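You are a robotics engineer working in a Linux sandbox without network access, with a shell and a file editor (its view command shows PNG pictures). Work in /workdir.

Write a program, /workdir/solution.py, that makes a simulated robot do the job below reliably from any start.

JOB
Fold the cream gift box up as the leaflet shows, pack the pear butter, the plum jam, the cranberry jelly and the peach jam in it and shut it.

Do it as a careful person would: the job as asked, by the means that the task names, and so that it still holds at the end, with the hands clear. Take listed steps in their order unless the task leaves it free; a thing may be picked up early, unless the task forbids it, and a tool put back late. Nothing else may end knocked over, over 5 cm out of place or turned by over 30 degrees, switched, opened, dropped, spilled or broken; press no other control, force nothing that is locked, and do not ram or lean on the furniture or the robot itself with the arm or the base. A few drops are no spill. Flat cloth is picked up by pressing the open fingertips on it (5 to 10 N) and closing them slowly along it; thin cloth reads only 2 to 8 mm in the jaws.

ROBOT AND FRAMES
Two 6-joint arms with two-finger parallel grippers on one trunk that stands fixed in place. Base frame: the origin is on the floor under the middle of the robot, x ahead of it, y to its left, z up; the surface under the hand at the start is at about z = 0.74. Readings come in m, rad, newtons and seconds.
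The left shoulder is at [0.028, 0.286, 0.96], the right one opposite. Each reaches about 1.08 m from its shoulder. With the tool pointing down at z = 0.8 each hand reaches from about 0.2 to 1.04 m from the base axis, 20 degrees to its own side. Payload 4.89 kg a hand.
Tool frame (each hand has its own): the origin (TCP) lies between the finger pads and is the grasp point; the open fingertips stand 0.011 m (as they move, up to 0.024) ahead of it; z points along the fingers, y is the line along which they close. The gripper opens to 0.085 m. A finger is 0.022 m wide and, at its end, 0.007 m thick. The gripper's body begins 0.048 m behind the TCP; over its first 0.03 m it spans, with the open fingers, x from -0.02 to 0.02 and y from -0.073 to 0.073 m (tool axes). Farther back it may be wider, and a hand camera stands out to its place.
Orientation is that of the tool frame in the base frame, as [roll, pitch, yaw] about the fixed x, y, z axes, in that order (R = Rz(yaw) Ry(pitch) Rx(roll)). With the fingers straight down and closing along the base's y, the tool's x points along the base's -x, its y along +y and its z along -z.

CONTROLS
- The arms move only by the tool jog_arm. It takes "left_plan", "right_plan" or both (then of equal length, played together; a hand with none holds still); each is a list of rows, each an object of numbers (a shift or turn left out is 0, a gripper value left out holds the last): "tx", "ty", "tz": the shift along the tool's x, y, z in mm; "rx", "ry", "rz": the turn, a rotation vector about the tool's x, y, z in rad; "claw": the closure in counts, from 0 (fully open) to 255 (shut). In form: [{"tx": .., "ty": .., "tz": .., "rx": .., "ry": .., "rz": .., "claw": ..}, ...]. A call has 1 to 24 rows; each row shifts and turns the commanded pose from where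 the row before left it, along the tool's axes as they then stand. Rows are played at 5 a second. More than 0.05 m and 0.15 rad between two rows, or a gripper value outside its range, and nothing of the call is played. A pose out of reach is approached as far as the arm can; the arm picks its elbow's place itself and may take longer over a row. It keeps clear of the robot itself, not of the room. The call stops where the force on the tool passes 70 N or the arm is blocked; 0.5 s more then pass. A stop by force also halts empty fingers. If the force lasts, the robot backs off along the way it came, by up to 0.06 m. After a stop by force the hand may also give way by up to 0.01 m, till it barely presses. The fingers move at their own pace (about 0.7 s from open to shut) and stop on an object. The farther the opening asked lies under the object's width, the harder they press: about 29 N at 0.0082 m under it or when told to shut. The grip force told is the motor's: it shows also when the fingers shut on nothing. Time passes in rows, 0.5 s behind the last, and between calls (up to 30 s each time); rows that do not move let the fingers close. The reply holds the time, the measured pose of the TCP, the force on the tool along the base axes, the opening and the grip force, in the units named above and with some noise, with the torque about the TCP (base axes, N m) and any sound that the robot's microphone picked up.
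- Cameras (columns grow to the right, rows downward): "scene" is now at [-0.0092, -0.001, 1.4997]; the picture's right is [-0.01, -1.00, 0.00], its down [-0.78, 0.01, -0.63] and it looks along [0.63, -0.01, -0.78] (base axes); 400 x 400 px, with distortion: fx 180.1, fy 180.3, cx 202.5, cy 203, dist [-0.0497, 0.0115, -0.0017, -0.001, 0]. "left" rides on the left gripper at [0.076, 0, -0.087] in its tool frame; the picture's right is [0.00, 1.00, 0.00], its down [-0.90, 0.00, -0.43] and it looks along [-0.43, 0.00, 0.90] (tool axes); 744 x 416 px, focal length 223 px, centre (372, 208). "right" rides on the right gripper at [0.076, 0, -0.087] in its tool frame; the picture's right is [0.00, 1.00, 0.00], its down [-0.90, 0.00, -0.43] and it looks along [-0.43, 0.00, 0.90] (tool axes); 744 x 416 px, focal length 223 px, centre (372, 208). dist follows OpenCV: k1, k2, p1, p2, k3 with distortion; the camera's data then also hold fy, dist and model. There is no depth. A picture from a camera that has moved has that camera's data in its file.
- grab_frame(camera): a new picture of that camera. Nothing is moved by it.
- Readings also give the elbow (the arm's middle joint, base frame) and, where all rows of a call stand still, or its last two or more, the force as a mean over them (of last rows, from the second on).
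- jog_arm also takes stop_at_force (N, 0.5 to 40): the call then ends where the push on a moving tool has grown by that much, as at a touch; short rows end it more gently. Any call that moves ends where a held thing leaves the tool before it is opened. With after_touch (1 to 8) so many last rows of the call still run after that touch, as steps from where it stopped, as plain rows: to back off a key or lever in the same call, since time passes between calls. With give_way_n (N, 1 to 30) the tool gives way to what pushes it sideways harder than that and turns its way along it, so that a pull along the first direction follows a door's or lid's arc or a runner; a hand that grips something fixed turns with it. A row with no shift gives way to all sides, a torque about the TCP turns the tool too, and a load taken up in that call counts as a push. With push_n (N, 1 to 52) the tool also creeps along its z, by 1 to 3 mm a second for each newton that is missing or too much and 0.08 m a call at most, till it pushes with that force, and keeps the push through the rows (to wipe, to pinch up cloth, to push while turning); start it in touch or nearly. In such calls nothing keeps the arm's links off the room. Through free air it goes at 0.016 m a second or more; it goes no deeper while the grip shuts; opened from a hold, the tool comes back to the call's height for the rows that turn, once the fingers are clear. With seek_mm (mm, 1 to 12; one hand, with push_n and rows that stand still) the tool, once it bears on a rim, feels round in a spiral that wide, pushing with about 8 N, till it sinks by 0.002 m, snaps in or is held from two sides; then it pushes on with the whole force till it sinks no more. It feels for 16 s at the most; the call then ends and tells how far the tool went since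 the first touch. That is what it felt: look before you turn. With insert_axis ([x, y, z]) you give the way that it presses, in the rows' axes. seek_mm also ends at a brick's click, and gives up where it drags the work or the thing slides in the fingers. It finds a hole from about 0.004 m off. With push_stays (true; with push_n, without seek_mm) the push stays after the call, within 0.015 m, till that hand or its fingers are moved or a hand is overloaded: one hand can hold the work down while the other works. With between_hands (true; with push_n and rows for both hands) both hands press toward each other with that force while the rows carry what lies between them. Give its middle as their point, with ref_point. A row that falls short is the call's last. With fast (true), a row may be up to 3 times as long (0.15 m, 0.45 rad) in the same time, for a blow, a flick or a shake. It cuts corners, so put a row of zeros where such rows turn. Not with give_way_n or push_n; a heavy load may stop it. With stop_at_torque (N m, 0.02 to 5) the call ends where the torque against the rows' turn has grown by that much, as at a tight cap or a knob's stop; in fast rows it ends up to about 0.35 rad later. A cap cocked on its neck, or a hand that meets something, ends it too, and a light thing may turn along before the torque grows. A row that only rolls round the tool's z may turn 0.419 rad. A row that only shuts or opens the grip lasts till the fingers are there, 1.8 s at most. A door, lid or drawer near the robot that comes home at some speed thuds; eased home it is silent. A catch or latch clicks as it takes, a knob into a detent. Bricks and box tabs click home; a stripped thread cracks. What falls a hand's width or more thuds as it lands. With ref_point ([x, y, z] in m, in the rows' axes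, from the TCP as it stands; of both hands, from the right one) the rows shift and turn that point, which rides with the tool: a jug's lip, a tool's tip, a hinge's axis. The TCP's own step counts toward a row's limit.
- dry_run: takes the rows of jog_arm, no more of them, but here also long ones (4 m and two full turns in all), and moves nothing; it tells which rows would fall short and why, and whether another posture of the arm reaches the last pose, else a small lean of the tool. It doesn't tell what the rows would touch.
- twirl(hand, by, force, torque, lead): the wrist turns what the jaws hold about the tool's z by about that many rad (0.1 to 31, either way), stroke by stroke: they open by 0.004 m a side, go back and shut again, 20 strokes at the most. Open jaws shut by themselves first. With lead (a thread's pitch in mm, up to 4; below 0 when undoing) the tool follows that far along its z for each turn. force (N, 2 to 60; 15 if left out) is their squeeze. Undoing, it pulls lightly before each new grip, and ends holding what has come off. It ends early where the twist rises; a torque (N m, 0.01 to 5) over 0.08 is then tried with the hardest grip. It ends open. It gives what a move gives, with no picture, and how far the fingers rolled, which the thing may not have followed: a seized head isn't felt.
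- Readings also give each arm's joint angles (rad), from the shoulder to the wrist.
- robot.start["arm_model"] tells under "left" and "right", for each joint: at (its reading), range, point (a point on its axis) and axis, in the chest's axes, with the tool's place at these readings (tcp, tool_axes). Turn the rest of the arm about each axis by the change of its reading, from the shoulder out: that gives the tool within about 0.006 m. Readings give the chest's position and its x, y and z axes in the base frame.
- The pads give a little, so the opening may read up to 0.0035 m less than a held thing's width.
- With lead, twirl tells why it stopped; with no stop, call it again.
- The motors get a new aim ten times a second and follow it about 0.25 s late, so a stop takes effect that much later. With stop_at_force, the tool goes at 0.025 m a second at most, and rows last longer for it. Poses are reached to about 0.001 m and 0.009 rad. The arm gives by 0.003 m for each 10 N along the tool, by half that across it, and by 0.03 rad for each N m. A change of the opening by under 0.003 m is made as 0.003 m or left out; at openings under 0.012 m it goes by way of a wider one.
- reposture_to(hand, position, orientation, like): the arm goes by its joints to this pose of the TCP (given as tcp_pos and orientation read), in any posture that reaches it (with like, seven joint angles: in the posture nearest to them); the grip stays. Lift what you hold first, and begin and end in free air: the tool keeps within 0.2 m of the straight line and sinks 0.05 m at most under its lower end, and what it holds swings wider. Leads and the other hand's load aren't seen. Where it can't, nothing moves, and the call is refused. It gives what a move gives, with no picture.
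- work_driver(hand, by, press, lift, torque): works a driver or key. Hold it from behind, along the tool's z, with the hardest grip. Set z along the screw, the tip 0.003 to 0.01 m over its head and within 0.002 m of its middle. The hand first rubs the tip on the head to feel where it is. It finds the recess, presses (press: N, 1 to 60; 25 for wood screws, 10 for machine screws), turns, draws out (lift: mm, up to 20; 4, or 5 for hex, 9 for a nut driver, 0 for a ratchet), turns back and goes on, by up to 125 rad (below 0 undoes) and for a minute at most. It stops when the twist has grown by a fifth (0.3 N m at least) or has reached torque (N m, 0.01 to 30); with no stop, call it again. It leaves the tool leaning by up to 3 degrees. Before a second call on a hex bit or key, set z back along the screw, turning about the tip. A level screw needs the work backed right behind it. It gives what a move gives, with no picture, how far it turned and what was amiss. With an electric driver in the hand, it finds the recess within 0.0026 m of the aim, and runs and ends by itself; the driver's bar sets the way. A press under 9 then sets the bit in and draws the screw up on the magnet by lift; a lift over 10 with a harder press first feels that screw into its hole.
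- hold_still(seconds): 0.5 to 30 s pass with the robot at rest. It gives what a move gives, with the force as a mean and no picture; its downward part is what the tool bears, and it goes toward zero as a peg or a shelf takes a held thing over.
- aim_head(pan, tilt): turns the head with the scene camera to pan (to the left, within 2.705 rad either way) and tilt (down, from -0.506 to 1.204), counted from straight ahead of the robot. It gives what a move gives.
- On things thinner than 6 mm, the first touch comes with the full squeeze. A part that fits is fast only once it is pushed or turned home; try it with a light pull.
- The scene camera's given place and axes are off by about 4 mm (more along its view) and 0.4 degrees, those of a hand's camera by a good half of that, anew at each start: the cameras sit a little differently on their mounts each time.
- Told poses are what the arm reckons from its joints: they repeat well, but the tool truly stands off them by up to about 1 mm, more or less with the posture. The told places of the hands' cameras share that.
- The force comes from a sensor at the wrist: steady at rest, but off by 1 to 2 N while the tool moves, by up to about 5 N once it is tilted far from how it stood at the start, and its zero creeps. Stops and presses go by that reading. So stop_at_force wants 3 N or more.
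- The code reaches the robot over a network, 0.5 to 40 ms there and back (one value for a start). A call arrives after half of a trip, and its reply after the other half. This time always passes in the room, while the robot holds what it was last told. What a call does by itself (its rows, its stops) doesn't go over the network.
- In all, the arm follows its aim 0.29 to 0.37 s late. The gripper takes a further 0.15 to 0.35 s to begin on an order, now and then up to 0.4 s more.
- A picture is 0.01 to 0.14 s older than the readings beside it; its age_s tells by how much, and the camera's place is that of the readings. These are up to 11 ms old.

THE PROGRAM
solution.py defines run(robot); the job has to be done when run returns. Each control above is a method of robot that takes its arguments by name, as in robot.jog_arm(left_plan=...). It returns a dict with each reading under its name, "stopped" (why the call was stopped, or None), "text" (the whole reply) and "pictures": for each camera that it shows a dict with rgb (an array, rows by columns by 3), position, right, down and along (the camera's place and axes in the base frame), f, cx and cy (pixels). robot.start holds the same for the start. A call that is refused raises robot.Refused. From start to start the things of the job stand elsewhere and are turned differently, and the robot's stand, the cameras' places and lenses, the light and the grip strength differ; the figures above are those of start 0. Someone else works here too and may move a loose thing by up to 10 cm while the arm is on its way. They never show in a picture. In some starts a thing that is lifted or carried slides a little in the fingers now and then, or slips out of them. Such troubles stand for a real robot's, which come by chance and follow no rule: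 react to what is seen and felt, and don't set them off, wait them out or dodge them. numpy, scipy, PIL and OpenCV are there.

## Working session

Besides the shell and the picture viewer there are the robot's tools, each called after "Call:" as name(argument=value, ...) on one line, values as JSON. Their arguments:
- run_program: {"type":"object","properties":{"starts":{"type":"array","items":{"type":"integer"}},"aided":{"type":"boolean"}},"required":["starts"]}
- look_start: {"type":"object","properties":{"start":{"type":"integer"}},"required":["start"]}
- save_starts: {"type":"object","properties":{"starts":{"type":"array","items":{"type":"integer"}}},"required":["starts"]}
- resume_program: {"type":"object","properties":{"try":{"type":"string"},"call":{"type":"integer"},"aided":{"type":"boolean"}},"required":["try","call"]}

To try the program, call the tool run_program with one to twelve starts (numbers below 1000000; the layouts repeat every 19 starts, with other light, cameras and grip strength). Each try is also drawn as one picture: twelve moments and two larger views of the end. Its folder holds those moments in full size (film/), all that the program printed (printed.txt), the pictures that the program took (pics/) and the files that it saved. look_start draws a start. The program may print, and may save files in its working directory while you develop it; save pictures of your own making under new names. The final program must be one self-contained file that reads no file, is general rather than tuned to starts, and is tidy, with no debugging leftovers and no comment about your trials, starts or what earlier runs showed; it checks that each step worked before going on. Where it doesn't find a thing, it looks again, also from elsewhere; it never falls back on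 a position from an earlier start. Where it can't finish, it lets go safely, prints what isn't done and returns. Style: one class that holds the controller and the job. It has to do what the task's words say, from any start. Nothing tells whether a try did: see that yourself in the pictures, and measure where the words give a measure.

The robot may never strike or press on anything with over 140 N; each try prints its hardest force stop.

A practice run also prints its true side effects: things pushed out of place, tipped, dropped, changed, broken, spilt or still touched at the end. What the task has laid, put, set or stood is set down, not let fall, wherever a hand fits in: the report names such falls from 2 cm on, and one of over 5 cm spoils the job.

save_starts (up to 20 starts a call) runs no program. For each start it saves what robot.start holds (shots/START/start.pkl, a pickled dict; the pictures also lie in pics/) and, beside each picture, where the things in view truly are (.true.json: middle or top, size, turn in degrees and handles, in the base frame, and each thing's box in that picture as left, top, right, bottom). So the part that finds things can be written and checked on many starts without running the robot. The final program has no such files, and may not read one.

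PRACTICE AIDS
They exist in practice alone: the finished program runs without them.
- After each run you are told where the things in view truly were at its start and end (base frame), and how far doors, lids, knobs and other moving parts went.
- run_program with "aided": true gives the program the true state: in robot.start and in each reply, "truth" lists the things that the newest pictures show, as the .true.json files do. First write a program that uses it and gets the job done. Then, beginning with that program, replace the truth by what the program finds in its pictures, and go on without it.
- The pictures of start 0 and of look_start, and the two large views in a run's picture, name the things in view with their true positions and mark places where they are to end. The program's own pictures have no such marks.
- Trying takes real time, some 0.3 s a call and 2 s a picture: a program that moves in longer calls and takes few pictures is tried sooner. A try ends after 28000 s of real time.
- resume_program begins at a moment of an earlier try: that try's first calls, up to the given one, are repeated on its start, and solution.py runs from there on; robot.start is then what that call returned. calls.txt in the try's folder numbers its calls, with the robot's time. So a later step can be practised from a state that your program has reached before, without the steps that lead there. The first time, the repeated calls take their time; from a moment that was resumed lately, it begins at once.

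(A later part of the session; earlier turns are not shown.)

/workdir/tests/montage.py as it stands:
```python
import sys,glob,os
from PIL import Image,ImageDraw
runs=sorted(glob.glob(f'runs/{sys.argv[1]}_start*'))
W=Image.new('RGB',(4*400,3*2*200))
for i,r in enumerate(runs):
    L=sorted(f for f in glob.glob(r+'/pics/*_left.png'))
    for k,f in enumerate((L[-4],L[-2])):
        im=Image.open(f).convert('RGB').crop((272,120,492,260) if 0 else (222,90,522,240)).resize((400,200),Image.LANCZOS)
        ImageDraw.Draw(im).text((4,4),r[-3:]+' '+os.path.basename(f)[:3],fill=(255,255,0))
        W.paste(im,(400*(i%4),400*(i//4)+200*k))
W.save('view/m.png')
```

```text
truly, at the start (base frame, m): cream gift box middle [0.728, -0.051, 0.741], turned -121.0 degrees; pear butter middle [0.838, 0.172, 0.758], turned -126.0 degrees; cream gift box inside top [0.732, -0.053, 0.742], turned -121.0 degrees; plum jam middle [0.696, 0.325, 0.758], turned 133.0 degrees; cranberry jelly middle [0.625, -0.306, 0.758], turned 127.0 degrees; peach jam middle [0.841, -0.299, 0.758], turned -54.0 degrees; cream gift box right inner wall middle [0.628, -0.216, 0.741], turned to 0.0 degrees (shut 90.0, open 0.0); cream gift box left front ear middle [0.717, 0.094, 0.741], turned to -0.0 degrees (shut 90.0, open 0.0); cream gift box right wall top middle [0.645, -0.188, 0.741], turned to 0.0 degrees (shut 90.0, open 0.0); cream gift box right outer wall middle [0.662, -0.16, 0.741], turned to -0.0 degrees (shut 90.0, open 0.0); cream gift box right front ear middle [0.594, -0.108, 0.741], turned to -0.0 degrees (shut 90.0, open 0.0); cream gift box front wall middle [0.654, -0.006, 0.741], turned to 0.0 degrees (shut 90.0, open 0.0); cream gift box right back ear middle [0.74, -0.196, 0.741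], turned to 0.0 degrees (shut 90.0, open 0.0); cream gift box left inner wall middle [0.829, 0.114, 0.741], turned to 0.0 degrees (shut 90.0, open 0.0); cream gift box left wall top middle [0.812, 0.086, 0.741], turned to 0.0 degrees (shut 90.0, open 0.0); cream gift box left outer wall middle [0.794, 0.057, 0.741], turned to -0.0 degrees (shut 90.0, open 0.0)
truly, at the end (base frame, m): cream gift box right wall top middle [0.7, -0.09, 0.803], turned to 89.6 degrees (shut 90.0, open 0.0); cream gift box left wall top middle [0.698, 0.097, 0.803], turned to 89.2 degrees (shut 90.0, open 0.0); cream gift box right outer wall middle [0.7, -0.093, 0.772], turned to 89.6 degrees (shut 90.0, open 0.0); cream gift box right lid wing middle [0.7, -0.085, 0.778], turned to 88.3 degrees (shut 90.0, open 0.0); cream gift box left outer wall middle [0.698, 0.099, 0.772], turned to 89.6 degrees (shut 90.0, open 0.0); cream gift box right inner wall middle [0.7, -0.088, 0.773], turned to 90.5 degrees (shut 90.0, open 0.0); cream gift box left inner wall middle [0.698, 0.094, 0.773], turned to 90.1 degrees (shut 90.0, open 0.0); cream gift box lid middle [0.699, 0.003, 0.801], turned to 90.9 degrees (shut 90.0, open 0.0); cream gift box front wall middle [0.643, 0.003, 0.772], turned to 89.2 degrees (shut 90.0, open 0.0); cream gift box tuck flap middle [0.645, 0.003, 0.771], turned to 88.7 degrees (shut 90.0, open 0.0); cream gift box back wall middle [0.754, 0.004, 0.772], turned to 91.2 degrees (shut 90.0, open 0.0)
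truly, parts that move: cream gift box right inner wall turns from 90 (shut) to 0 (open) degrees: 0 at the start, 0 to 105.7 on the way, 90.5 at the end; cream gift box left front ear turns from 90 (shut) to 0 (open) degrees: -0 at the start, -25.8 to 149.3 on the way, 89.5 at the end; cream gift box right wall top turns from 90 (shut) to 0 (open) degrees: 0 at the start, 0 to 104.2 on the way, 89.6 at the end; cream gift box right outer wall turns from 90 (shut) to 0 (open) degrees: -0 at the start, -0.1 to 90.4 on the way, 89.6 at the end; cream gift box right front ear turns from 90 (shut) to 0 (open) degrees: -0 at the start, -25.8 to 149.3 on the way, 89.5 at the end; cream gift box front wall turns from 90 (shut) to 0 (open) degrees: 0 at the start, 0 to 148.3 on the way, 89.2 at the end; cream gift box right back ear turns from 90 (shut) to 0 (open) degrees: 0 at the start, -26.4 to 151.7 on the way, 89.5 at the end; cream gift box left inner wall turns from 90 (shut) to 0 (open) degrees: 0 at the start, 0 to 94.4 on the way, 90.1 at the end
The box is folded, packed and shut.

start 343: the program ran to its end; ended at 925 s after 408 calls; force stops 0; side effects: none; picture: runs/069_start343/film.png
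truly, at the start (base frame, m): cream gift box middle [0.708, 0.053, 0.741], turned -80.0 degrees; pear butter middle [0.731, 0.348, 0.758], turned -56.0 degrees; cream gift box inside top [0.712, 0.054, 0.742], turned -80.0 degrees; plum jam middle [0.61, 0.31, 0.758], turned 92.0 degrees; cranberry jelly middle [0.829, -0.287, 0.758], turned 157.0 degrees; peach jam middle [0.721, -0.34, 0.758], turned 164.0 degrees; cream gift box left front ear middle [0.603, 0.154, 0.741], turned to -0.0 degrees (shut 90.0, open 0.0); cream gift box left wall top middle [0.68, 0.211, 0.741], turned to 0.0 degrees (shut 90.0, open 0.0); cream gift box left inner wall middle [0.674, 0.243, 0.741], turned to 0.0 degrees (shut 90.0, open 0.0); cream gift box left outer wall middle [0.686, 0.178, 0.741], turned to -0.0 degrees (shut 90.0, open 0.0); cream gift box front wall middle [0.623, 0.038, 0.741], turned to 0.0 degrees (shut 90.0, open 0.0); cream gift box left back ear middle [0.771, 0.185, 0.741], turned to 0.0 degrees (shut 90.0, open 0.0); cream gift box right inner wall middle [0.743, -0.137, 0.741], turned to 0.0 degrees (shut 90.0, open 0.0); cream gift box right front ear middle [0.645, -0.078, 0.741], turned to -0.0 degrees (shut 90.0, open 0.0); cream gift box right wall top middle [0.737, -0.104, 0.741], turned to 0.0 degrees (shut 90.0, open 0.0); cream gift box back wall middle [0.794, 0.069, 0.741], turned to -0.0 degrees (shut 90.0, open 0.0)
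truly, at the end (base frame, m): cream gift box left wall top middle [0.702, 0.099, 0.803], turned to 88.1 degrees (shut 90.0, open 0.0); cream gift box right wall top middle [0.698, -0.088, 0.803], turned to 88.0 degrees (shut 90.0, open 0.0); cream gift box left outer wall middle [0.702, 0.102, 0.772], turned to 89.6 degrees (shut 90.0, open 0.0); cream gift box right outer wall middle [0.698, -0.09, 0.772], turned to 89.6 degrees (shut 90.0, open 0.0); cream gift box right lid wing middle [0.697, -0.083, 0.778], turned to 88.4 degrees (shut 90.0, open 0.0); cream gift box left inner wall middle [0.702, 0.096, 0.773], turned to 91.2 degrees (shut 90.0, open 0.0); cream gift box right inner wall middle [0.698, -0.086, 0.773], turned to 92.0 degrees (shut 90.0, open 0.0); cream gift box lid middle [0.7, 0.006, 0.801], turned to 90.9 degrees (shut 90.0, open 0.0); cream gift box front wall middle [0.643, 0.007, 0.772], turned to 89.2 degrees (shut 90.0, open 0.0); cream gift box tuck flap middle [0.645, 0.007, 0.771], turned to 88.7 degrees (shut 90.0, open 0.0)
truly, parts that move: cream gift box left front ear turns from 90 (shut) to 0 (open) degrees: -0 at the start, -19.9 to 150.4 on the way, 89.5 at the end; cream gift box left wall top turns from 90 (shut) to 0 (open) degrees: 0 at the start, -0.7 to 103.6 on the way, 88.1 at the end; cream gift box left inner wall turns from 90 (shut) to 0 (open) degrees: 0 at the start, 0 to 92 on the way, 91.2 at the end; cream gift box left outer wall turns from 90 (shut) to 0 (open) degrees: -0 at the start, -0.1 to 90.4 on the way, 89.6 at the end; cream gift box front wall turns from 90 (shut) to 0 (open) degrees: 0 at the start, 0 to 146.3 on the way, 89.2 at the end; cream gift box left back ear turns from 90 (shut) to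 0 (open) degrees: 0 at the start, -27.6 to 154.6 on the way, 89.5 at the end; cream gift box right inner wall turns from 90 (shut) to 0 (open) degrees: 0 at the start, 0 to 92.8 on the way, 92 at the end; cream gift box right front ear turns from 90 (shut) to 0 (open) degrees: -0 at the start, -19.9 to 151.9 on the way, 89.5 at the end
The box is folded, packed and shut.

start 344: the program ran to its end; ended at 913 s after 412 calls; force stops 0; side effects: none; picture: runs/069_start344/film.png
truly, at the start (base frame, m): cream gift box middle [0.747, -0.149, 0.741], turned -69.0 degrees; pear butter middle [0.764, 0.345, 0.758], turned 136.0 degrees; cream gift box inside top [0.751, -0.147, 0.742], turned -69.0 degrees; plum jam middle [0.977, 0.115, 0.758], turned 137.0 degrees; cranberry jelly middle [0.637, -0.412, 0.758], turned -81.0 degrees; peach jam middle [0.764, -0.446, 0.758], turned -71.0 degrees; cream gift box left inner wall middle [0.679, 0.032, 0.741], turned to 0.0 degrees (shut 90.0, open 0.0); cream gift box left wall top middle [0.691, 0.002, 0.741], turned to 0.0 degrees (shut 90.0, open 0.0); cream gift box left front ear middle [0.626, -0.068, 0.741], turned to -0.0 degrees (shut 90.0, open 0.0); cream gift box left outer wall middle [0.702, -0.03, 0.741], turned to -0.0 degrees (shut 90.0, open 0.0); cream gift box right front ear middle [0.709, -0.289, 0.741], turned to -0.0 degrees (shut 90.0, open 0.0); cream gift box left back ear middle [0.785, -0.008, 0.741], turned to 0.0 degrees (shut 90.0, open 0.0); cream gift box front wall middle [0.666, -0.179, 0.741], turned to 0.0 degrees (shut 90.0, open 0.0); cream gift box right wall top middle [0.804, -0.299, 0.741], turned to 0.0 degrees (shut 90.0, open 0.0); cream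 gift box right inner wall middle [0.815, -0.329, 0.741], turned to 0.0 degrees (shut 90.0, open 0.0); cream gift box right outer wall middle [0.792, -0.267, 0.741], turned to -0.0 degrees (shut 90.0, open 0.0)
truly, at the end (base frame, m): cream gift box left wall top middle [0.701, 0.094, 0.803], turned to 87.7 degrees (shut 90.0, open 0.0); cream gift box right wall top middle [0.702, -0.093, 0.803], turned to 88.0 degrees (shut 90.0, open 0.0); cream gift box left outer wall middle [0.701, 0.096, 0.772], turned to 89.6 degrees (shut 90.0, open 0.0); cream gift box right outer wall middle [0.702, -0.096, 0.772], turned to 89.6 degrees (shut 90.0, open 0.0); cream gift box left inner wall middle [0.701, 0.091, 0.773], turned to 91.7 degrees (shut 90.0, open 0.0); cream gift box right lid wing middle [0.702, -0.088, 0.778], turned to 88.4 degrees (shut 90.0, open 0.0); cream gift box right inner wall middle [0.702, -0.091, 0.773], turned to 92.0 degrees (shut 90.0, open 0.0); cream gift box lid middle [0.701, 0.0, 0.801], turned to 91.0 degrees (shut 90.0, open 0.0); cream gift box front wall middle [0.645, 0.0, 0.772], turned to 89.3 degrees (shut 90.0, open 0.0); cream gift box tuck flap middle [0.647, 0.0, 0.771], turned to 88.6 degrees (shut 90.0, open 0.0); cream gift box back wall middle [0.757, 0.001, 0.772], turned to 91.1 degrees (shut 90.0, open 0.0)
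truly, parts that move: cream gift box left inner wall turns from 90 (shut) to 0 (open) degrees: 0 at the start, 0 to 92.4 on the way, 91.7 at the end; cream gift box left wall top turns from 90 (shut) to 0 (open) degrees: 0 at the start, -0.9 to 104 on the way, 87.7 at the end; cream gift box left front ear turns from 90 (shut) to 0 (open) degrees: -0 at the start, -24 to 150.4 on the way, 89.5 at the end; cream gift box left outer wall turns from 90 (shut) to 0 (open) degrees: -0 at the start, -0.1 to 90.4 on the way, 89.6 at the end; cream gift box right front ear turns from 90 (shut) to 0 (open) degrees: -0 at the start, -24 to 150.6 on the way, 89.5 at the end; cream gift box left back ear turns from 90 (shut) to 0 (open) degrees: 0 at the start, -26.6 to 154.3 on the way, 89.5 at the end; cream gift box front wall turns from 90 (shut) to 0 (open) degrees: 0 at the start, 0 to 147.7 on the way, 89.3 at the end; cream gift box right wall top turns from 90 (shut) to 0 (open) degrees: 0 at the start, 0 to 103.7 on the way, 88 at the end
The box is folded, packed and shut.

start 345: the program ran to its end; ended at 940 s after 421 calls; force stops 0; side effects: none; picture: runs/069_start345/film.png
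truly, at the start (base frame, m): cream gift box middle [0.717, 0.041, 0.741], turned -115.0 degrees; pear butter middle [0.916, 0.381, 0.758], turned 136.0 degrees; cream gift box inside top [0.721, 0.039, 0.742], turned -115.0 degrees; plum jam middle [0.811, 0.269, 0.758], turned 153.0 degrees; cranberry jelly middle [0.892, -0.279, 0.758], turned 65.0 degrees; peach jam middle [0.777, -0.367, 0.758], turned 146.0 degrees; cream gift box left front ear middle [0.688, 0.184, 0.741], turned to -0.0 degrees (shut 90.0, open 0.0); cream gift box front wall middle [0.638, 0.077, 0.741], turned to 0.0 degrees (shut 90.0, open 0.0); cream gift box left outer wall middle [0.77, 0.156, 0.741], turned to -0.0 degrees (shut 90.0, open 0.0); cream gift box left wall top middle [0.783, 0.187, 0.741], turned to 0.0 degrees (shut 90.0, open 0.0); cream gift box left inner wall middle [0.797, 0.217, 0.741], turned to 0.0 degrees (shut 90.0, open 0.0); cream gift box right front ear middle [0.59, -0.031, 0.741], turned to -0.0 degrees (shut 90.0, open 0.0); cream gift box right inner wall middle [0.637, -0.135, 0.741], turned to 0.0 degrees (shut 90.0, open 0.0); cream gift box right wall top middle [0.65, -0.105, 0.741], turned to 0.0 degrees (shut 90.0, open 0.0); cream gift box right outer wall middle [0.664, -0.075, 0.741], turned to -0.0 degrees (shut 90.0, open 0.0); cream gift box left back ear middle [0.844, 0.113, 0.741], turned to 0.0 degrees (shut 90.0, open 0.0)
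truly, at the end (base frame, m): cream gift box right wall top middle [0.7, -0.091, 0.803], turned to 90.0 degrees (shut 90.0, open 0.0); cream gift box left wall top middle [0.698, 0.097, 0.803], turned to 87.8 degrees (shut 90.0, open 0.0); cream gift box right outer wall middle [0.7, -0.093, 0.772], turned to 89.6 degrees (shut 90.0, open 0.0); cream gift box right lid wing middle [0.7, -0.085, 0.778], turned to 88.4 degrees (shut 90.0, open 0.0); cream gift box left outer wall middle [0.698, 0.099, 0.772], turned to 89.6 degrees (shut 90.0, open 0.0); cream gift box right inner wall middle [0.7, -0.088, 0.773], turned to 90.0 degrees (shut 90.0, open 0.0); cream gift box left inner wall middle [0.698, 0.094, 0.773], turned to 91.6 degrees (shut 90.0, open 0.0); cream gift box lid middle [0.699, 0.003, 0.801], turned to 91.0 degrees (shut 90.0, open 0.0); cream gift box front wall middle [0.643, 0.002, 0.772], turned to 89.3 degrees (shut 90.0, open 0.0); cream gift box tuck flap middle [0.645, 0.002, 0.771], turned to 88.6 degrees (shut 90.0, open 0.0); cream gift box back wall middle [0.755, 0.004, 0.772], turned to 91.1 degrees (shut 90.0, open 0.0)
truly, parts that move: cream gift box left front ear turns from 90 (shut) to 0 (open) degrees: -0 at the start, -27.2 to 149.9 on the way, 89.5 at the end; cream gift box front wall turns from 90 (shut) to 0 (open) degrees: 0 at the start, 0 to 148.8 on the way, 89.3 at the end; cream gift box left outer wall turns from 90 (shut) to 0 (open) degrees: -0 at the start, -0.1 to 90.4 on the way, 89.6 at the end; cream gift box left wall top turns from 90 (shut) to 0 (open) degrees: 0 at the start, -0.8 to 103.8 on the way, 87.8 at the end; cream gift box left inner wall turns from 90 (shut) to 0 (open) degrees: 0 at the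 start, 0 to 94.7 on the way, 91.6 at the end; cream gift box right front ear turns from 90 (shut) to 0 (open) degrees: -0 at the start, -27.2 to 150.8 on the way, 89.5 at the end; cream gift box right inner wall turns from 90 (shut) to 0 (open) degrees: 0 at the start, 0 to 97.9 on the way, 90 at the end; cream gift box right wall top turns from 90 (shut) to 0 (open) degrees: 0 at the start, 0 to 103.5 on the way, 90 at the end
The box is folded, packed and shut.

start 346: the program ran to its end; ended at 957 s after 413 calls; force stops 0; side effects: none; picture: runs/069_start346/film.png
truly, at the start (base frame, m): cream gift box middle [0.664, -0.123, 0.741], turned -95.0 degrees; pear butter middle [0.653, 0.338, 0.758], turned -14.0 degrees; cream gift box inside top [0.668, -0.124, 0.742], turned -95.0 degrees; plum jam middle [0.601, 0.222, 0.758], turned 136.0 degrees; cranberry jelly middle [0.767, -0.444, 0.758], turned -163.0 degrees; peach jam middle [0.834, -0.356, 0.758], turned -119.0 degrees; cream gift box left inner wall middle [0.682, 0.069, 0.741], turned to 0.0 degrees (shut 90.0, open 0.0); cream gift box left wall top middle [0.679, 0.036, 0.741], turned to 0.0 degrees (shut 90.0, open 0.0); cream gift box left outer wall middle [0.676, 0.003, 0.741], turned to -0.0 degrees (shut 90.0, open 0.0); cream gift box left front ear middle [0.59, 0.002, 0.741], turned to -0.0 degrees (shut 90.0, open 0.0); cream gift box left back ear middle [0.76, -0.013, 0.741], turned to 0.0 degrees (shut 90.0, open 0.0); cream gift box right inner wall middle [0.647, -0.316, 0.741], turned to 0.0 degrees (shut 90.0, open 0.0); cream gift box left lid wing middle [0.848, -0.029, 0.741], turned to 0.0 degrees (shut 90.0, open 0.0); cream gift box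 right wall top middle [0.65, -0.283, 0.741], turned to 0.0 degrees (shut 90.0, open 0.0); cream gift box right outer wall middle [0.653, -0.25, 0.741], turned to -0.0 degrees (shut 90.0, open 0.0); cream gift box front wall middle [0.578, -0.116, 0.741], turned to 0.0 degrees (shut 90.0, open 0.0)
truly, at the end (base frame, m): cream gift box left wall top middle [0.696, 0.105, 0.803], turned to 88.8 degrees (shut 90.0, open 0.0); cream gift box right wall top middle [0.698, -0.083, 0.803], turned to 88.4 degrees (shut 90.0, open 0.0); cream gift box left outer wall middle [0.696, 0.107, 0.772], turned to 89.6 degrees (shut 90.0, open 0.0); cream gift box right outer wall middle [0.698, -0.085, 0.772], turned to 89.6 degrees (shut 90.0, open 0.0); cream gift box right lid wing middle [0.697, -0.077, 0.778], turned to 88.3 degrees (shut 90.0, open 0.0); cream gift box left inner wall middle [0.696, 0.102, 0.773], turned to 90.5 degrees (shut 90.0, open 0.0); cream gift box right inner wall middle [0.698, -0.08, 0.773], turned to 91.6 degrees (shut 90.0, open 0.0); cream gift box lid middle [0.697, 0.011, 0.801], turned to 90.9 degrees (shut 90.0, open 0.0); cream gift box front wall middle [0.64, 0.01, 0.772], turned to 89.2 degrees (shut 90.0, open 0.0); cream gift box tuck flap middle [0.642, 0.011, 0.771], turned to 88.7 degrees (shut 90.0, open 0.0); cream gift box back wall middle [0.752, 0.012, 0.772], turned to 91.2 degrees (shut 90.0, open 0.0); leaflet middle [1.064, -0.248, 0.873], turned -107.0 degrees
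truly, parts that move: cream gift box left inner wall turns from 90 (shut) to 0 (open) degrees: 0 at the start, 0 to 96.2 on the way, 90.5 at the end; cream gift box left wall top turns from 90 (shut) to 0 (open) degrees: 0 at the start, -0.9 to 103.8 on the way, 88.8 at the end; cream gift box left outer wall turns from 90 (shut) to 0 (open) degrees: -0 at the start, -0.1 to 90.4 on the way, 89.6 at the end; cream gift box left front ear turns from 90 (shut) to 0 (open) degrees: -0 at the start, -26.6 to 151.9 on the way, 89.5 at the end; cream gift box left back ear turns from 90 (shut) to 0 (open) degrees: 0 at the start, -27.6 to 153.7 on the way, 89.5 at the end; cream gift box right inner wall turns from 90 (shut) to 0 (open) degrees: 0 at the start, 0 to 107.3 on the way, 91.6 at the end; cream gift box left lid wing turns from 90 (shut) to 0 (open) degrees: 0 at the start, 0 to 94 on the way, 89 at the end; cream gift box right wall top turns from 90 (shut) to 0 (open) degrees: 0 at the start, 0 to 103.6 on the way, 88.4 at the end
The box is folded, packed and shut.

start 347: the program ran to its end; ended at 929 s after 427 calls; force stops 0; side effects: none; picture: runs/069_start347/film.png
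truly, at the start (base frame, m): cream gift box middle [0.657, 0.034, 0.741], turned -78.0 degrees; pear butter middle [0.562, 0.263, 0.758], turned 137.0 degrees; cream gift box inside top [0.661, 0.035, 0.742], turned -78.0 degrees; plum jam middle [0.617, 0.338, 0.758], turned 9.0 degrees; cranberry jelly middle [0.667, -0.317, 0.758], turned -90.0 degrees; peach jam middle [0.842, -0.255, 0.758], turned -174.0 degrees; cream gift box right front ear middle [0.599, -0.1, 0.741], turned to -0.0 degrees (shut 90.0, open 0.0); cream gift box right inner wall middle [0.698, -0.154, 0.741], turned to 0.0 degrees (shut 90.0, open 0.0); cream gift box left inner wall middle [0.615, 0.223, 0.741], turned to 0.0 degrees (shut 90.0, open 0.0); cream gift box right wall top middle [0.691, -0.122, 0.741], turned to 0.0 degrees (shut 90.0, open 0.0); cream gift box left wall top middle [0.622, 0.191, 0.741], turned to 0.0 degrees (shut 90.0, open 0.0); cream gift box right outer wall middle [0.684, -0.09, 0.741], turned to -0.0 degrees (shut 90.0, open 0.0); cream gift box left outer wall middle [0.63, 0.158, 0.741], turned to -0.0 degrees (shut 90.0, open 0.0); cream gift box left back ear middle [0.715, 0.168, 0.741], turned to 0.0 degrees (shut 90.0, open 0.0); cream gift box left front ear middle [0.548, 0.131, 0.741], turned to -0.0 degrees (shut 90.0, open 0.0); cream gift box front wall middle [0.572, 0.016, 0.741], turned to 0.0 degrees (shut 90.0, open 0.0)
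truly, at the end (base frame, m): cream gift box left wall top middle [0.698, 0.097, 0.803], turned to 89.1 degrees (shut 90.0, open 0.0); cream gift box right wall top middle [0.698, -0.091, 0.803], turned to 90.5 degrees (shut 90.0, open 0.0); cream gift box left outer wall middle [0.698, 0.099, 0.772], turned to 89.6 degrees (shut 90.0, open 0.0); cream gift box right outer wall middle [0.698, -0.093, 0.772], turned to 89.6 degrees (shut 90.0, open 0.0); cream gift box right lid wing middle [0.698, -0.085, 0.778], turned to 88.3 degrees (shut 90.0, open 0.0); cream gift box left inner wall middle [0.698, 0.094, 0.773], turned to 90.3 degrees (shut 90.0, open 0.0); cream gift box right inner wall middle [0.698, -0.088, 0.772], turned to 89.5 degrees (shut 90.0, open 0.0); cream gift box lid middle [0.698, 0.003, 0.801], turned to 90.9 degrees (shut 90.0, open 0.0); cream gift box front wall middle [0.642, 0.003, 0.772], turned to 89.2 degrees (shut 90.0, open 0.0); cream gift box tuck flap middle [0.644, 0.003, 0.771], turned to 88.7 degrees (shut 90.0, open 0.0); leaflet middle [1.063, -0.124, 0.873], turned -102.0 degrees
truly, parts that move: cream gift box right front ear turns from 90 (shut) to 0 (open) degrees: -0 at the start, -25.2 to 151.2 on the way, 89.5 at the end; cream gift box right inner wall turns from 90 (shut) to 0 (open) degrees: 0 at the start, 0 to 95.2 on the way, 89.5 at the end; cream gift box left inner wall turns from 90 (shut) to 0 (open) degrees: 0 at the start, 0 to 107 on the way, 90.3 at the end; cream gift box right wall top turns from 90 (shut) to 0 (open) degrees: 0 at the start, 0 to 103.5 on the way, 90.5 at the end; cream gift box left wall top turns from 90 (shut) to 0 (open) degrees: 0 at the start, -0.9 to 103.8 on the way, 89.1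 at the end; cream gift box right outer wall turns from 90 (shut) to 0 (open) degrees: -0 at the start, -0.1 to 90.4 on the way, 89.6 at the end; cream gift box left outer wall turns from 90 (shut) to 0 (open) degrees: -0 at the start, -0.1 to 90.4 on the way, 89.6 at the end; cream gift box left back ear turns from 90 (shut) to 0 (open) degrees: 0 at the start, -27.6 to 155.1 on the way, 89.5 at the end
The box is folded, packed and shut.

start 348: the program ran to its end; ended at 1018 s after 475 calls; force stops 0; side effects: none; picture: runs/069_start348/film.png
truly, at the start (base frame, m): cream gift box middle [0.748, 0.066, 0.741], turned -151.0 degrees; pear butter middle [0.855, 0.331, 0.758], turned 129.0 degrees; cream gift box inside top [0.75, 0.063, 0.742], turned -151.0 degrees; plum jam middle [0.587, 0.333, 0.758], turned 100.0 degrees; cranberry jelly middle [0.71, -0.33, 0.758], turned 113.0 degrees; peach jam middle [0.608, -0.28, 0.758], turned -167.0 degrees; cream gift box right inner wall middle [0.579, -0.028, 0.741], turned to 0.0 degrees (shut 90.0, open 0.0); cream gift box right wall top middle [0.608, -0.012, 0.741], turned to 0.0 degrees (shut 90.0, open 0.0); cream gift box right front ear middle [0.603, 0.083, 0.741], turned to -0.0 degrees (shut 90.0, open 0.0); cream gift box right back ear middle [0.687, -0.066, 0.741], turned to 0.0 degrees (shut 90.0, open 0.0); cream gift box front wall middle [0.706, 0.142, 0.741], turned to 0.0 degrees (shut 90.0, open 0.0); cream gift box right lid wing middle [0.736, -0.14, 0.741], turned to 0.0 degrees (shut 90.0, open 0.0); cream gift box right outer wall middle [0.637, 0.004, 0.741], turned to -0.0 degrees (shut 90.0, open 0.0); cream gift box left front ear middle [0.81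, 0.198, 0.741], turned to -0.0 degrees (shut 90.0, open 0.0)
truly, at the end (base frame, m): cream gift box left wall top middle [0.697, 0.099, 0.803], turned to 87.7 degrees (shut 90.0, open 0.0); cream gift box right wall top middle [0.698, -0.088, 0.803], turned to 89.8 degrees (shut 90.0, open 0.0); cream gift box left outer wall middle [0.697, 0.102, 0.772], turned to 89.6 degrees (shut 90.0, open 0.0); cream gift box right outer wall middle [0.698, -0.09, 0.772], turned to 89.6 degrees (shut 90.0, open 0.0); cream gift box right lid wing middle [0.698, -0.083, 0.778], turned to 88.3 degrees (shut 90.0, open 0.0); cream gift box left inner wall middle [0.697, 0.096, 0.773], turned to 91.6 degrees (shut 90.0, open 0.0); cream gift box right inner wall middle [0.698, -0.086, 0.773], turned to 90.2 degrees (shut 90.0, open 0.0); cream gift box lid middle [0.698, 0.006, 0.801], turned to 90.9 degrees (shut 90.0, open 0.0); cream gift box front wall middle [0.641, 0.005, 0.772], turned to 89.2 degrees (shut 90.0, open 0.0); cream gift box tuck flap middle [0.643, 0.005, 0.771], turned to 88.7 degrees (shut 90.0, open 0.0); cream gift box back wall middle [0.753, 0.006, 0.772], turned to 91.2 degrees (shut 90.0, open 0.0)
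truly, parts that move: cream gift box right inner wall turns from 90 (shut) to 0 (open) degrees: 0 at the start, 0 to 97.5 on the way, 90.2 at the end; cream gift box right wall top turns from 90 (shut) to 0 (open) degrees: 0 at the start, 0 to 104.2 on the way, 89.8 at the end; cream gift box right front ear turns from 90 (shut) to 0 (open) degrees: -0 at the start, -27.7 to 150.2 on the way, 89.5 at the end; cream gift box right back ear turns from 90 (shut) to 0 (open) degrees: 0 at the start, -26.5 to 150.4 on the way, 89.5 at the end; cream gift box front wall turns from 90 (shut) to 0 (open) degrees: 0 at the start, 0 to 149.6 on the way, 89.2 at the end; cream gift box right lid wing turns from 90 (shut) to 0 (open) degrees: 0 at the start, 0 to 94.3 on the way, 88.3 at the end; cream gift box right outer wall turns from 90 (shut) to 0 (open) degrees: -0 at the start, -0.1 to 90.4 on the way, 89.6 at the end; cream gift box left front ear turns from 90 (shut) to 0 (open) degrees: -0 at the start, -27.7 to 151 on the way, 89.5 at the end
Trouble: the plum jam has slid down in the fingers.
Trouble: the cranberry jelly has slid down in the fingers.
The box is folded, packed and shut.

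start 349: the program ran to its end; ended at 922 s after 408 calls; force stops 0; side effects: none; picture: runs/069_start349/film.png
truly, at the start (base frame, m): cream gift box middle [0.75, -0.059, 0.741], turned -131.0 degrees; pear butter middle [0.634, 0.313, 0.758], turned 108.0 degrees; cream gift box inside top [0.753, -0.061, 0.742], turned -131.0 degrees; plum jam middle [0.649, 0.141, 0.758], turned 36.0 degrees; cranberry jelly middle [0.685, -0.349, 0.758], turned 160.0 degrees; peach jam middle [0.66, -0.424, 0.758], turned 171.0 degrees; cream gift box right inner wall middle [0.624, -0.205, 0.741], turned to 0.0 degrees (shut 90.0, open 0.0); cream gift box right wall top middle [0.645, -0.18, 0.741], turned to 0.0 degrees (shut 90.0, open 0.0); cream gift box right outer wall middle [0.667, -0.155, 0.741], turned to -0.0 degrees (shut 90.0, open 0.0); cream gift box right back ear middle [0.738, -0.204, 0.741], turned to 0.0 degrees (shut 90.0, open 0.0); cream gift box left front ear middle [0.762, 0.087, 0.741], turned to -0.0 degrees (shut 90.0, open 0.0); cream gift box right lid wing middle [0.81, -0.256, 0.741], turned to 0.0 degrees (shut 90.0, open 0.0); cream gift box right front ear middle [0.608, -0.093, 0.741], turned to -0.0 degrees (shut 90.0, open 0.0); cream gift box front wall middle [0.684, -0.002, 0.741], turned to 0.0 degrees (shut 90.0, open 0.0); cream gift box left wall top middle [0.854, 0.063, 0.741], turned to 0.0 degrees (shut 90.0, open 0.0); cream gift box left inner wall middle [0.875, 0.088, 0.741], turned to 0.0 degrees (shut 90.0, open 0.0)
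truly, at the end (base frame, m): cream gift box left wall top middle [0.7, 0.099, 0.803], turned to 87.8 degrees (shut 90.0, open 0.0); cream gift box right wall top middle [0.699, -0.089, 0.803], turned to 89.1 degrees (shut 90.0, open 0.0); cream gift box left outer wall middle [0.7, 0.101, 0.772], turned to 89.6 degrees (shut 90.0, open 0.0); cream gift box right outer wall middle [0.699, -0.091, 0.772], turned to 89.6 degrees (shut 90.0, open 0.0); cream gift box right lid wing middle [0.698, -0.083, 0.778], turned to 88.3 degrees (shut 90.0, open 0.0); cream gift box left inner wall middle [0.7, 0.096, 0.773], turned to 91.6 degrees (shut 90.0, open 0.0); cream gift box right inner wall middle [0.699, -0.086, 0.773], turned to 90.9 degrees (shut 90.0, open 0.0); cream gift box lid middle [0.699, 0.005, 0.801], turned to 90.9 degrees (shut 90.0, open 0.0); cream gift box front wall middle [0.643, 0.005, 0.772], turned to 89.2 degrees (shut 90.0, open 0.0); cream gift box tuck flap middle [0.645, 0.005, 0.771], turned to 88.7 degrees (shut 90.0, open 0.0)
truly, parts that move: cream gift box right inner wall turns from 90 (shut) to 0 (open) degrees: 0 at the start, 0 to 107.2 on the way, 90.9 at the end; cream gift box right wall top turns from 90 (shut) to 0 (open) degrees: 0 at the start, 0 to 103.8 on the way, 89.1 at the end; cream gift box right outer wall turns from 90 (shut) to 0 (open) degrees: -0 at the start, -0.1 to 90.4 on the way, 89.6 at the end; cream gift box right back ear turns from 90 (shut) to 0 (open) degrees: 0 at the start, -27.6 to 148.3 on the way, 89.5 at the end; cream gift box left front ear turns from 90 (shut) to 0 (open) degrees: -0 at the start, -25.2 to 151.6 on the way, 89.5 at the end; cream gift box right lid wing turns from 90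 (shut) to 0 (open) degrees: 0 at the start, -0.3 to 93.9 on the way, 88.3 at the end; cream gift box right front ear turns from 90 (shut) to 0 (open) degrees: -0 at the start, -25.2 to 150.4 on the way, 89.5 at the end; cream gift box front wall turns from 90 (shut) to 0 (open) degrees: 0 at the start, 0 to 148.1 on the way, 89.2 at the end
The box is folded, packed and shut.

start 350: the program ran to its end; ended at 901 s after 419 calls; force stops 0; side effects: none; picture: runs/069_start350/film.png
truly, at the start (base frame, m): cream gift box middle [0.755, -0.08, 0.741], turned -127.0 degrees; pear butter middle [0.69, 0.292, 0.758], turned 21.0 degrees; cream gift box inside top [0.758, -0.082, 0.742], turned -127.0 degrees; plum jam middle [0.712, 0.359, 0.758], turned 68.0 degrees; cranberry jelly middle [0.841, -0.232, 0.76], turned -46.0 degrees; peach jam middle [0.83, -0.449, 0.758], turned 55.0 degrees; cream gift box right inner wall middle [0.639, -0.234, 0.741], turned to -0.0 degrees (shut 90.0, open 0.0); cream gift box right wall top middle [0.659, -0.208, 0.741], turned to -0.0 degrees (shut 90.0, open 0.0); cream gift box right outer wall middle [0.679, -0.181, 0.741], turned to 0.0 degrees (shut 90.0, open 0.0); cream gift box right front ear middle [0.616, -0.123, 0.741], turned to 0.0 degrees (shut 90.0, open 0.0); cream gift box right back ear middle [0.752, -0.225, 0.741], turned to 0.0 degrees (shut 90.0, open 0.0); cream gift box left front ear middle [0.758, 0.066, 0.741], turned to -0.0 degrees (shut 90.0, open 0.0); cream gift box front wall middle [0.686, -0.028, 0.741], turned to 0.0 degrees (shut 90.0, open 0.0); cream gift box right lid wing middle [0.828, -0.273, 0.741], turned to 0.0 degrees (shut 90.0, open 0.0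); cream gift box back wall middle [0.825, -0.132, 0.741], turned to -0.0 degrees (shut 90.0, open 0.0); cream gift box left outer wall middle [0.831, 0.022, 0.741], turned to -0.0 degrees (shut 90.0, open 0.0)
truly, at the end (base frame, m): cream gift box left wall top middle [0.701, 0.095, 0.803], turned to 88.5 degrees (shut 90.0, open 0.0); cream gift box right wall top middle [0.702, -0.093, 0.803], turned to 88.3 degrees (shut 90.0, open 0.0); cream gift box left outer wall middle [0.701, 0.097, 0.772], turned to 89.6 degrees (shut 90.0, open 0.0); cream gift box right outer wall middle [0.702, -0.095, 0.772], turned to 89.6 degrees (shut 90.0, open 0.0); cream gift box right lid wing middle [0.701, -0.087, 0.778], turned to 88.4 degrees (shut 90.0, open 0.0); cream gift box left inner wall middle [0.701, 0.092, 0.773], turned to 90.8 degrees (shut 90.0, open 0.0); cream gift box right inner wall middle [0.702, -0.09, 0.773], turned to 91.7 degrees (shut 90.0, open 0.0); cream gift box lid middle [0.701, 0.001, 0.801], turned to 90.9 degrees (shut 90.0, open 0.0); cream gift box front wall middle [0.645, 0.001, 0.772], turned to 89.2 degrees (shut 90.0, open 0.0); cream gift box tuck flap middle [0.647, 0.001, 0.771], turned to 88.7 degrees (shut 90.0, open 0.0); cream gift box back wall middle [0.757, 0.001, 0.772], turned to 91.2 degrees (shut 90.0, open 0.0)
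truly, parts that move: cream gift box right inner wall turns from 90 (shut) to 0 (open) degrees: -0 at the start, -0 to 92.4 on the way, 91.7 at the end; cream gift box right wall top turns from 90 (shut) to 0 (open) degrees: -0 at the start, -0 to 104.1 on the way, 88.3 at the end; cream gift box right outer wall turns from 90 (shut) to 0 (open) degrees: 0 at the start, -0.1 to 90.4 on the way, 89.6 at the end; cream gift box right front ear turns from 90 (shut) to 0 (open) degrees: 0 at the start, -27.7 to 151.3 on the way, 89.5 at the end; cream gift box right back ear turns from 90 (shut) to 0 (open) degrees: 0 at the start, -27.6 to 152.2 on the way, 89.5 at the end; cream gift box left front ear turns from 90 (shut) to 0 (open) degrees: -0 at the start, -27.7 to 153.3 on the way, 89.5 at the end; cream gift box front wall turns from 90 (shut) to 0 (open) degrees: 0 at the start, 0 to 149.4 on the way, 89.2 at the end; cream gift box right lid wing turns from 90 (shut) to 0 (open) degrees: 0 at the start, -0.4 to 93.7 on the way, 88.4 at the end
The box is folded, packed and shut.
```

```bash
cd /workdir; python tests/montage.py 069; cmp solution.py final_067.py && echo same; grep -n "open(\|pickle\|truth\|OPT\|import \|^class \|^def run" solution.py; grep -n "#" solution.py | cut -c1-150
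```

```text
same
6:import re
7:from functools import partial
9:import cv2
10:import numpy as np
11:from scipy.optimize import least_squares
12:from scipy.spatial.transform import Rotation
307:class GiftBoxJob:
1354:def run(robot):
19:# The distance at which a held jar and the fingers pass another jar.
21:# A jar's outline from above: the turn from the camera's side, the height and whether it runs upright.
25:# The jars in the order of packing, each with its place in the box.
28:# How far a hand camera may sit off its told place (mm) and axes (degrees).
30:# One half of the open hand as its own camera sees it, in focal lengths from the picture's middle.
33:# The hand as balls (x, y, z, radius in the tool's frame), and the corners of its shut fingertips.
40:# The lid's angle from which its tuck flap reaches below the top of the front wall.
44:# The frame that the box has when it stands square to the robot, set on the floor's origin.
69:# ---------------------------------------------------------------------- the shape of the card
165:# ---------------------------------------------------------------------- poses of a hand
166:# A pose is the TCP's place, the tool's turn and the gap between the fingers (None leaves it).
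210:# At this height a jar clears the walls even if it has slid down to the very fingertips.
213:# Rounds of views of the table: the TCP's distance from the middle, its x and height, the lean and the spin.
276:# The outer wall's angle, the fold and the finger's radius along the roll of a side.
323:    # ------------------------------------------------------------------ moving the hands
389:                # Card that slides off the fingers also stops both hands: press again and go on.
463:    # ------------------------------------------------------------------ cameras
500:    # ------------------------------------------------------------------ seeing the card
666:    # ------------------------------------------------------------------ seeing the table and the jars
792:    # ------------------------------------------------------------------ looking round
856:    # ------------------------------------------------------------------ handling the jars
953:    # ------------------------------------------------------------------ moving the card
1016:    # ------------------------------------------------------------------ folding the box
1023:        # Pressing the overhanging front wall down tips the lid up, so that a finger gets under it.
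1163:    # ------------------------------------------------------------------ packing and shutting
1292:    # ------------------------------------------------------------------ the job
```

View /workdir/view/m.png

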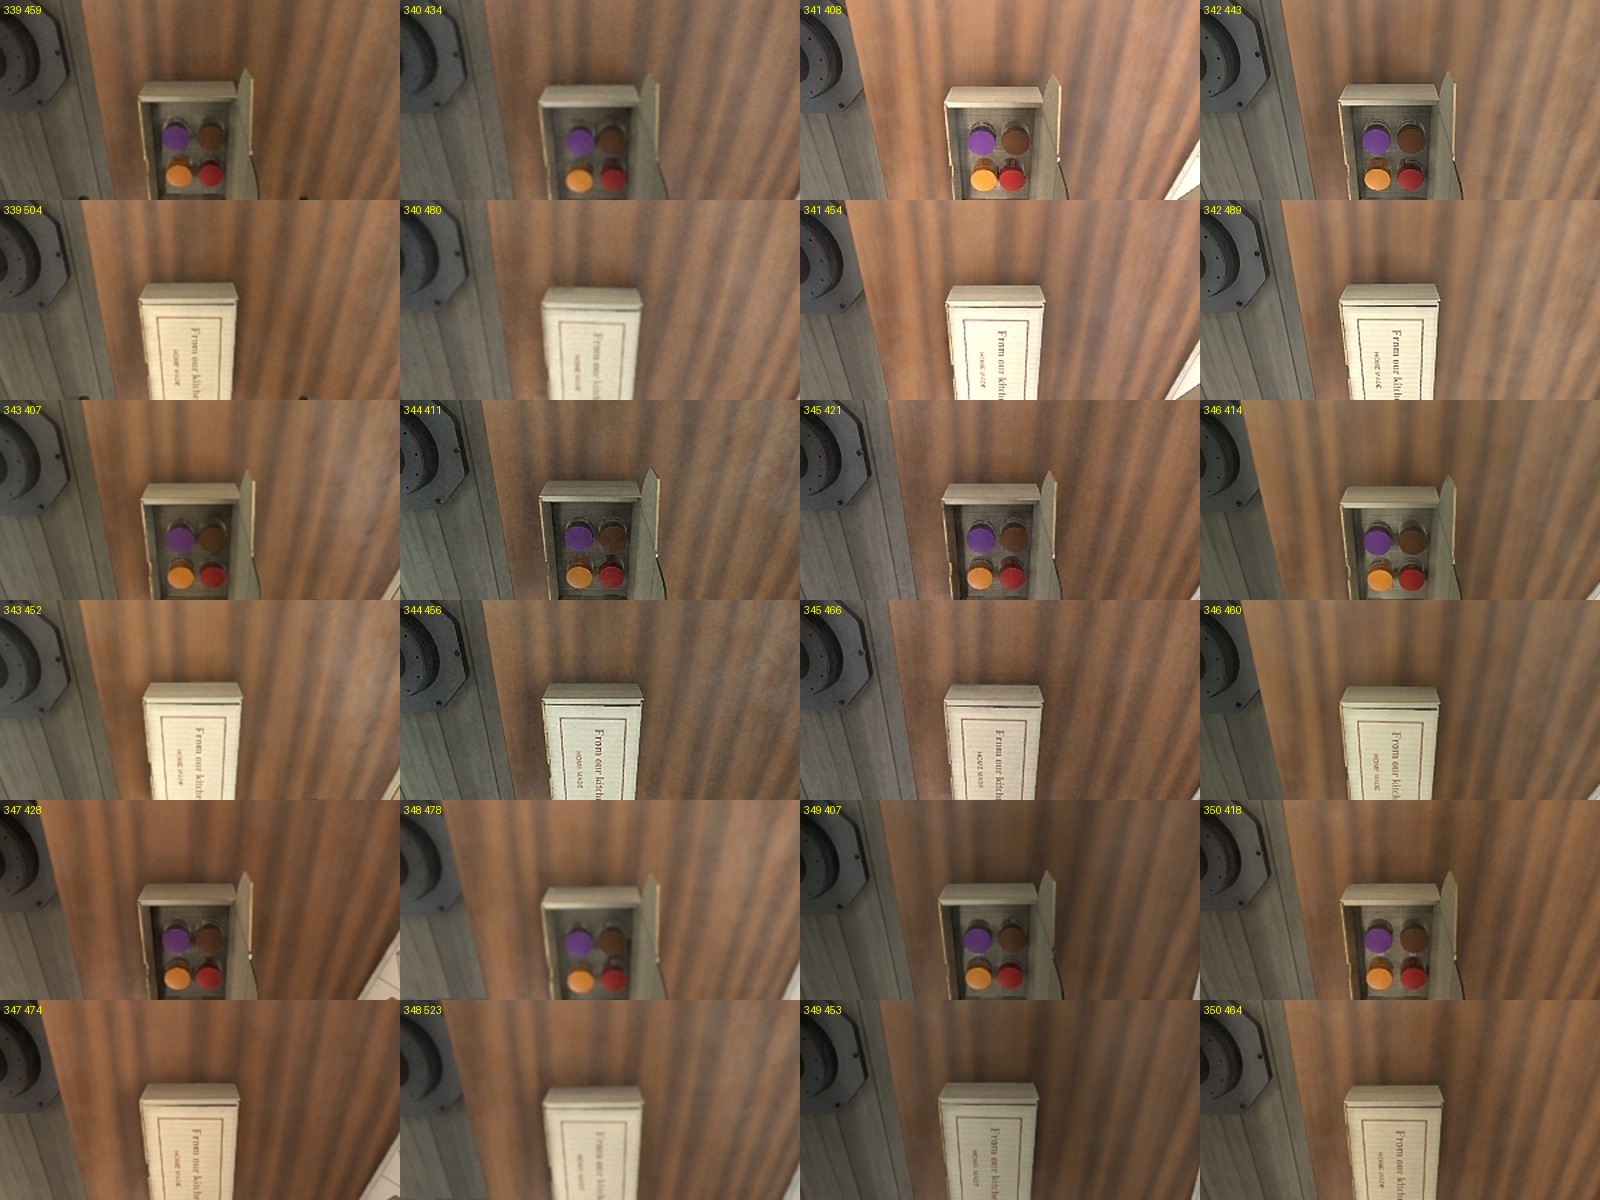

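View /workdir/runs/069_start348/film.png

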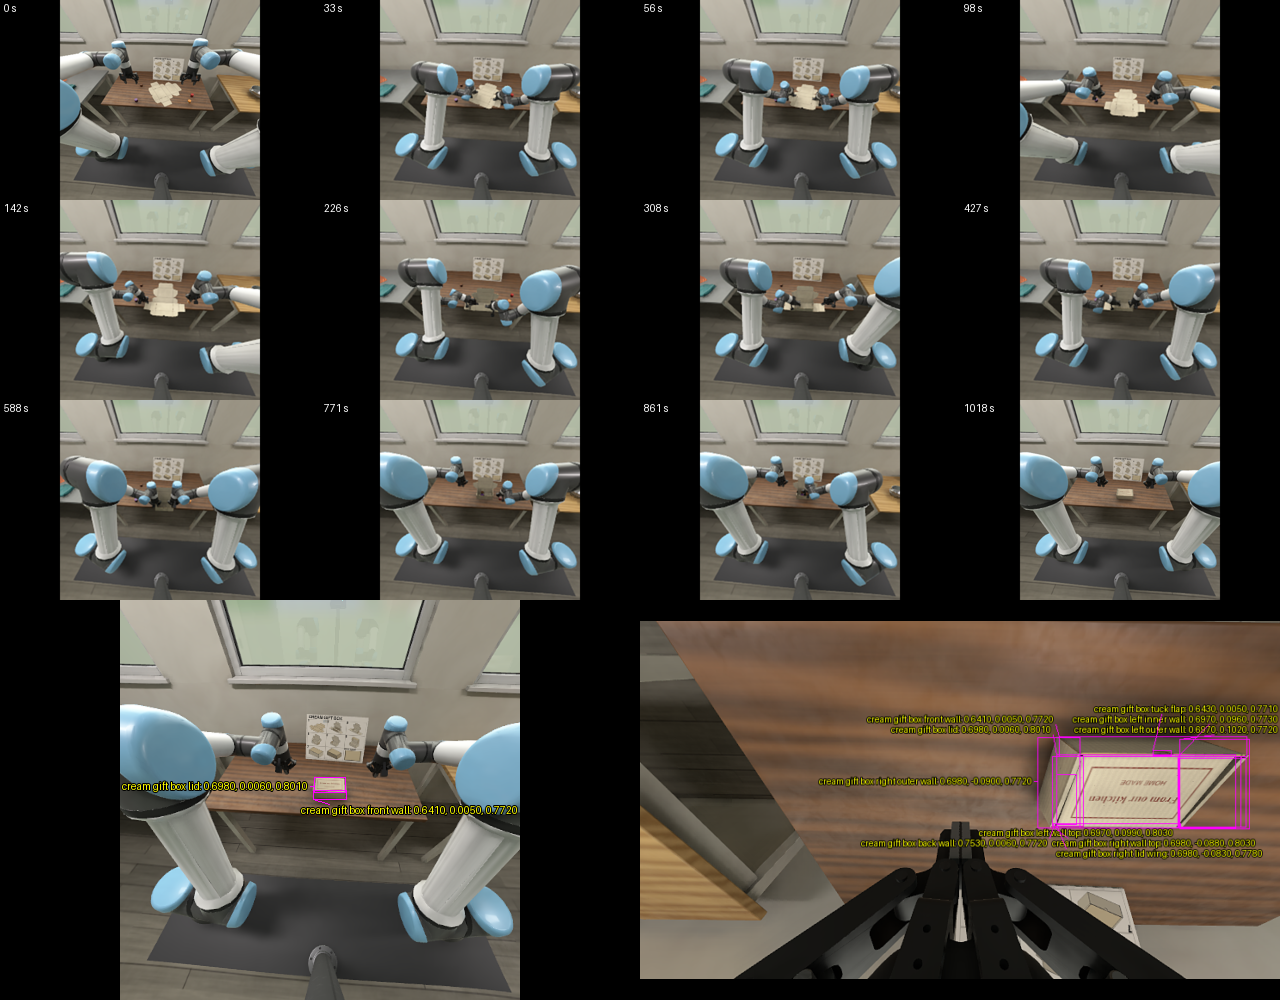

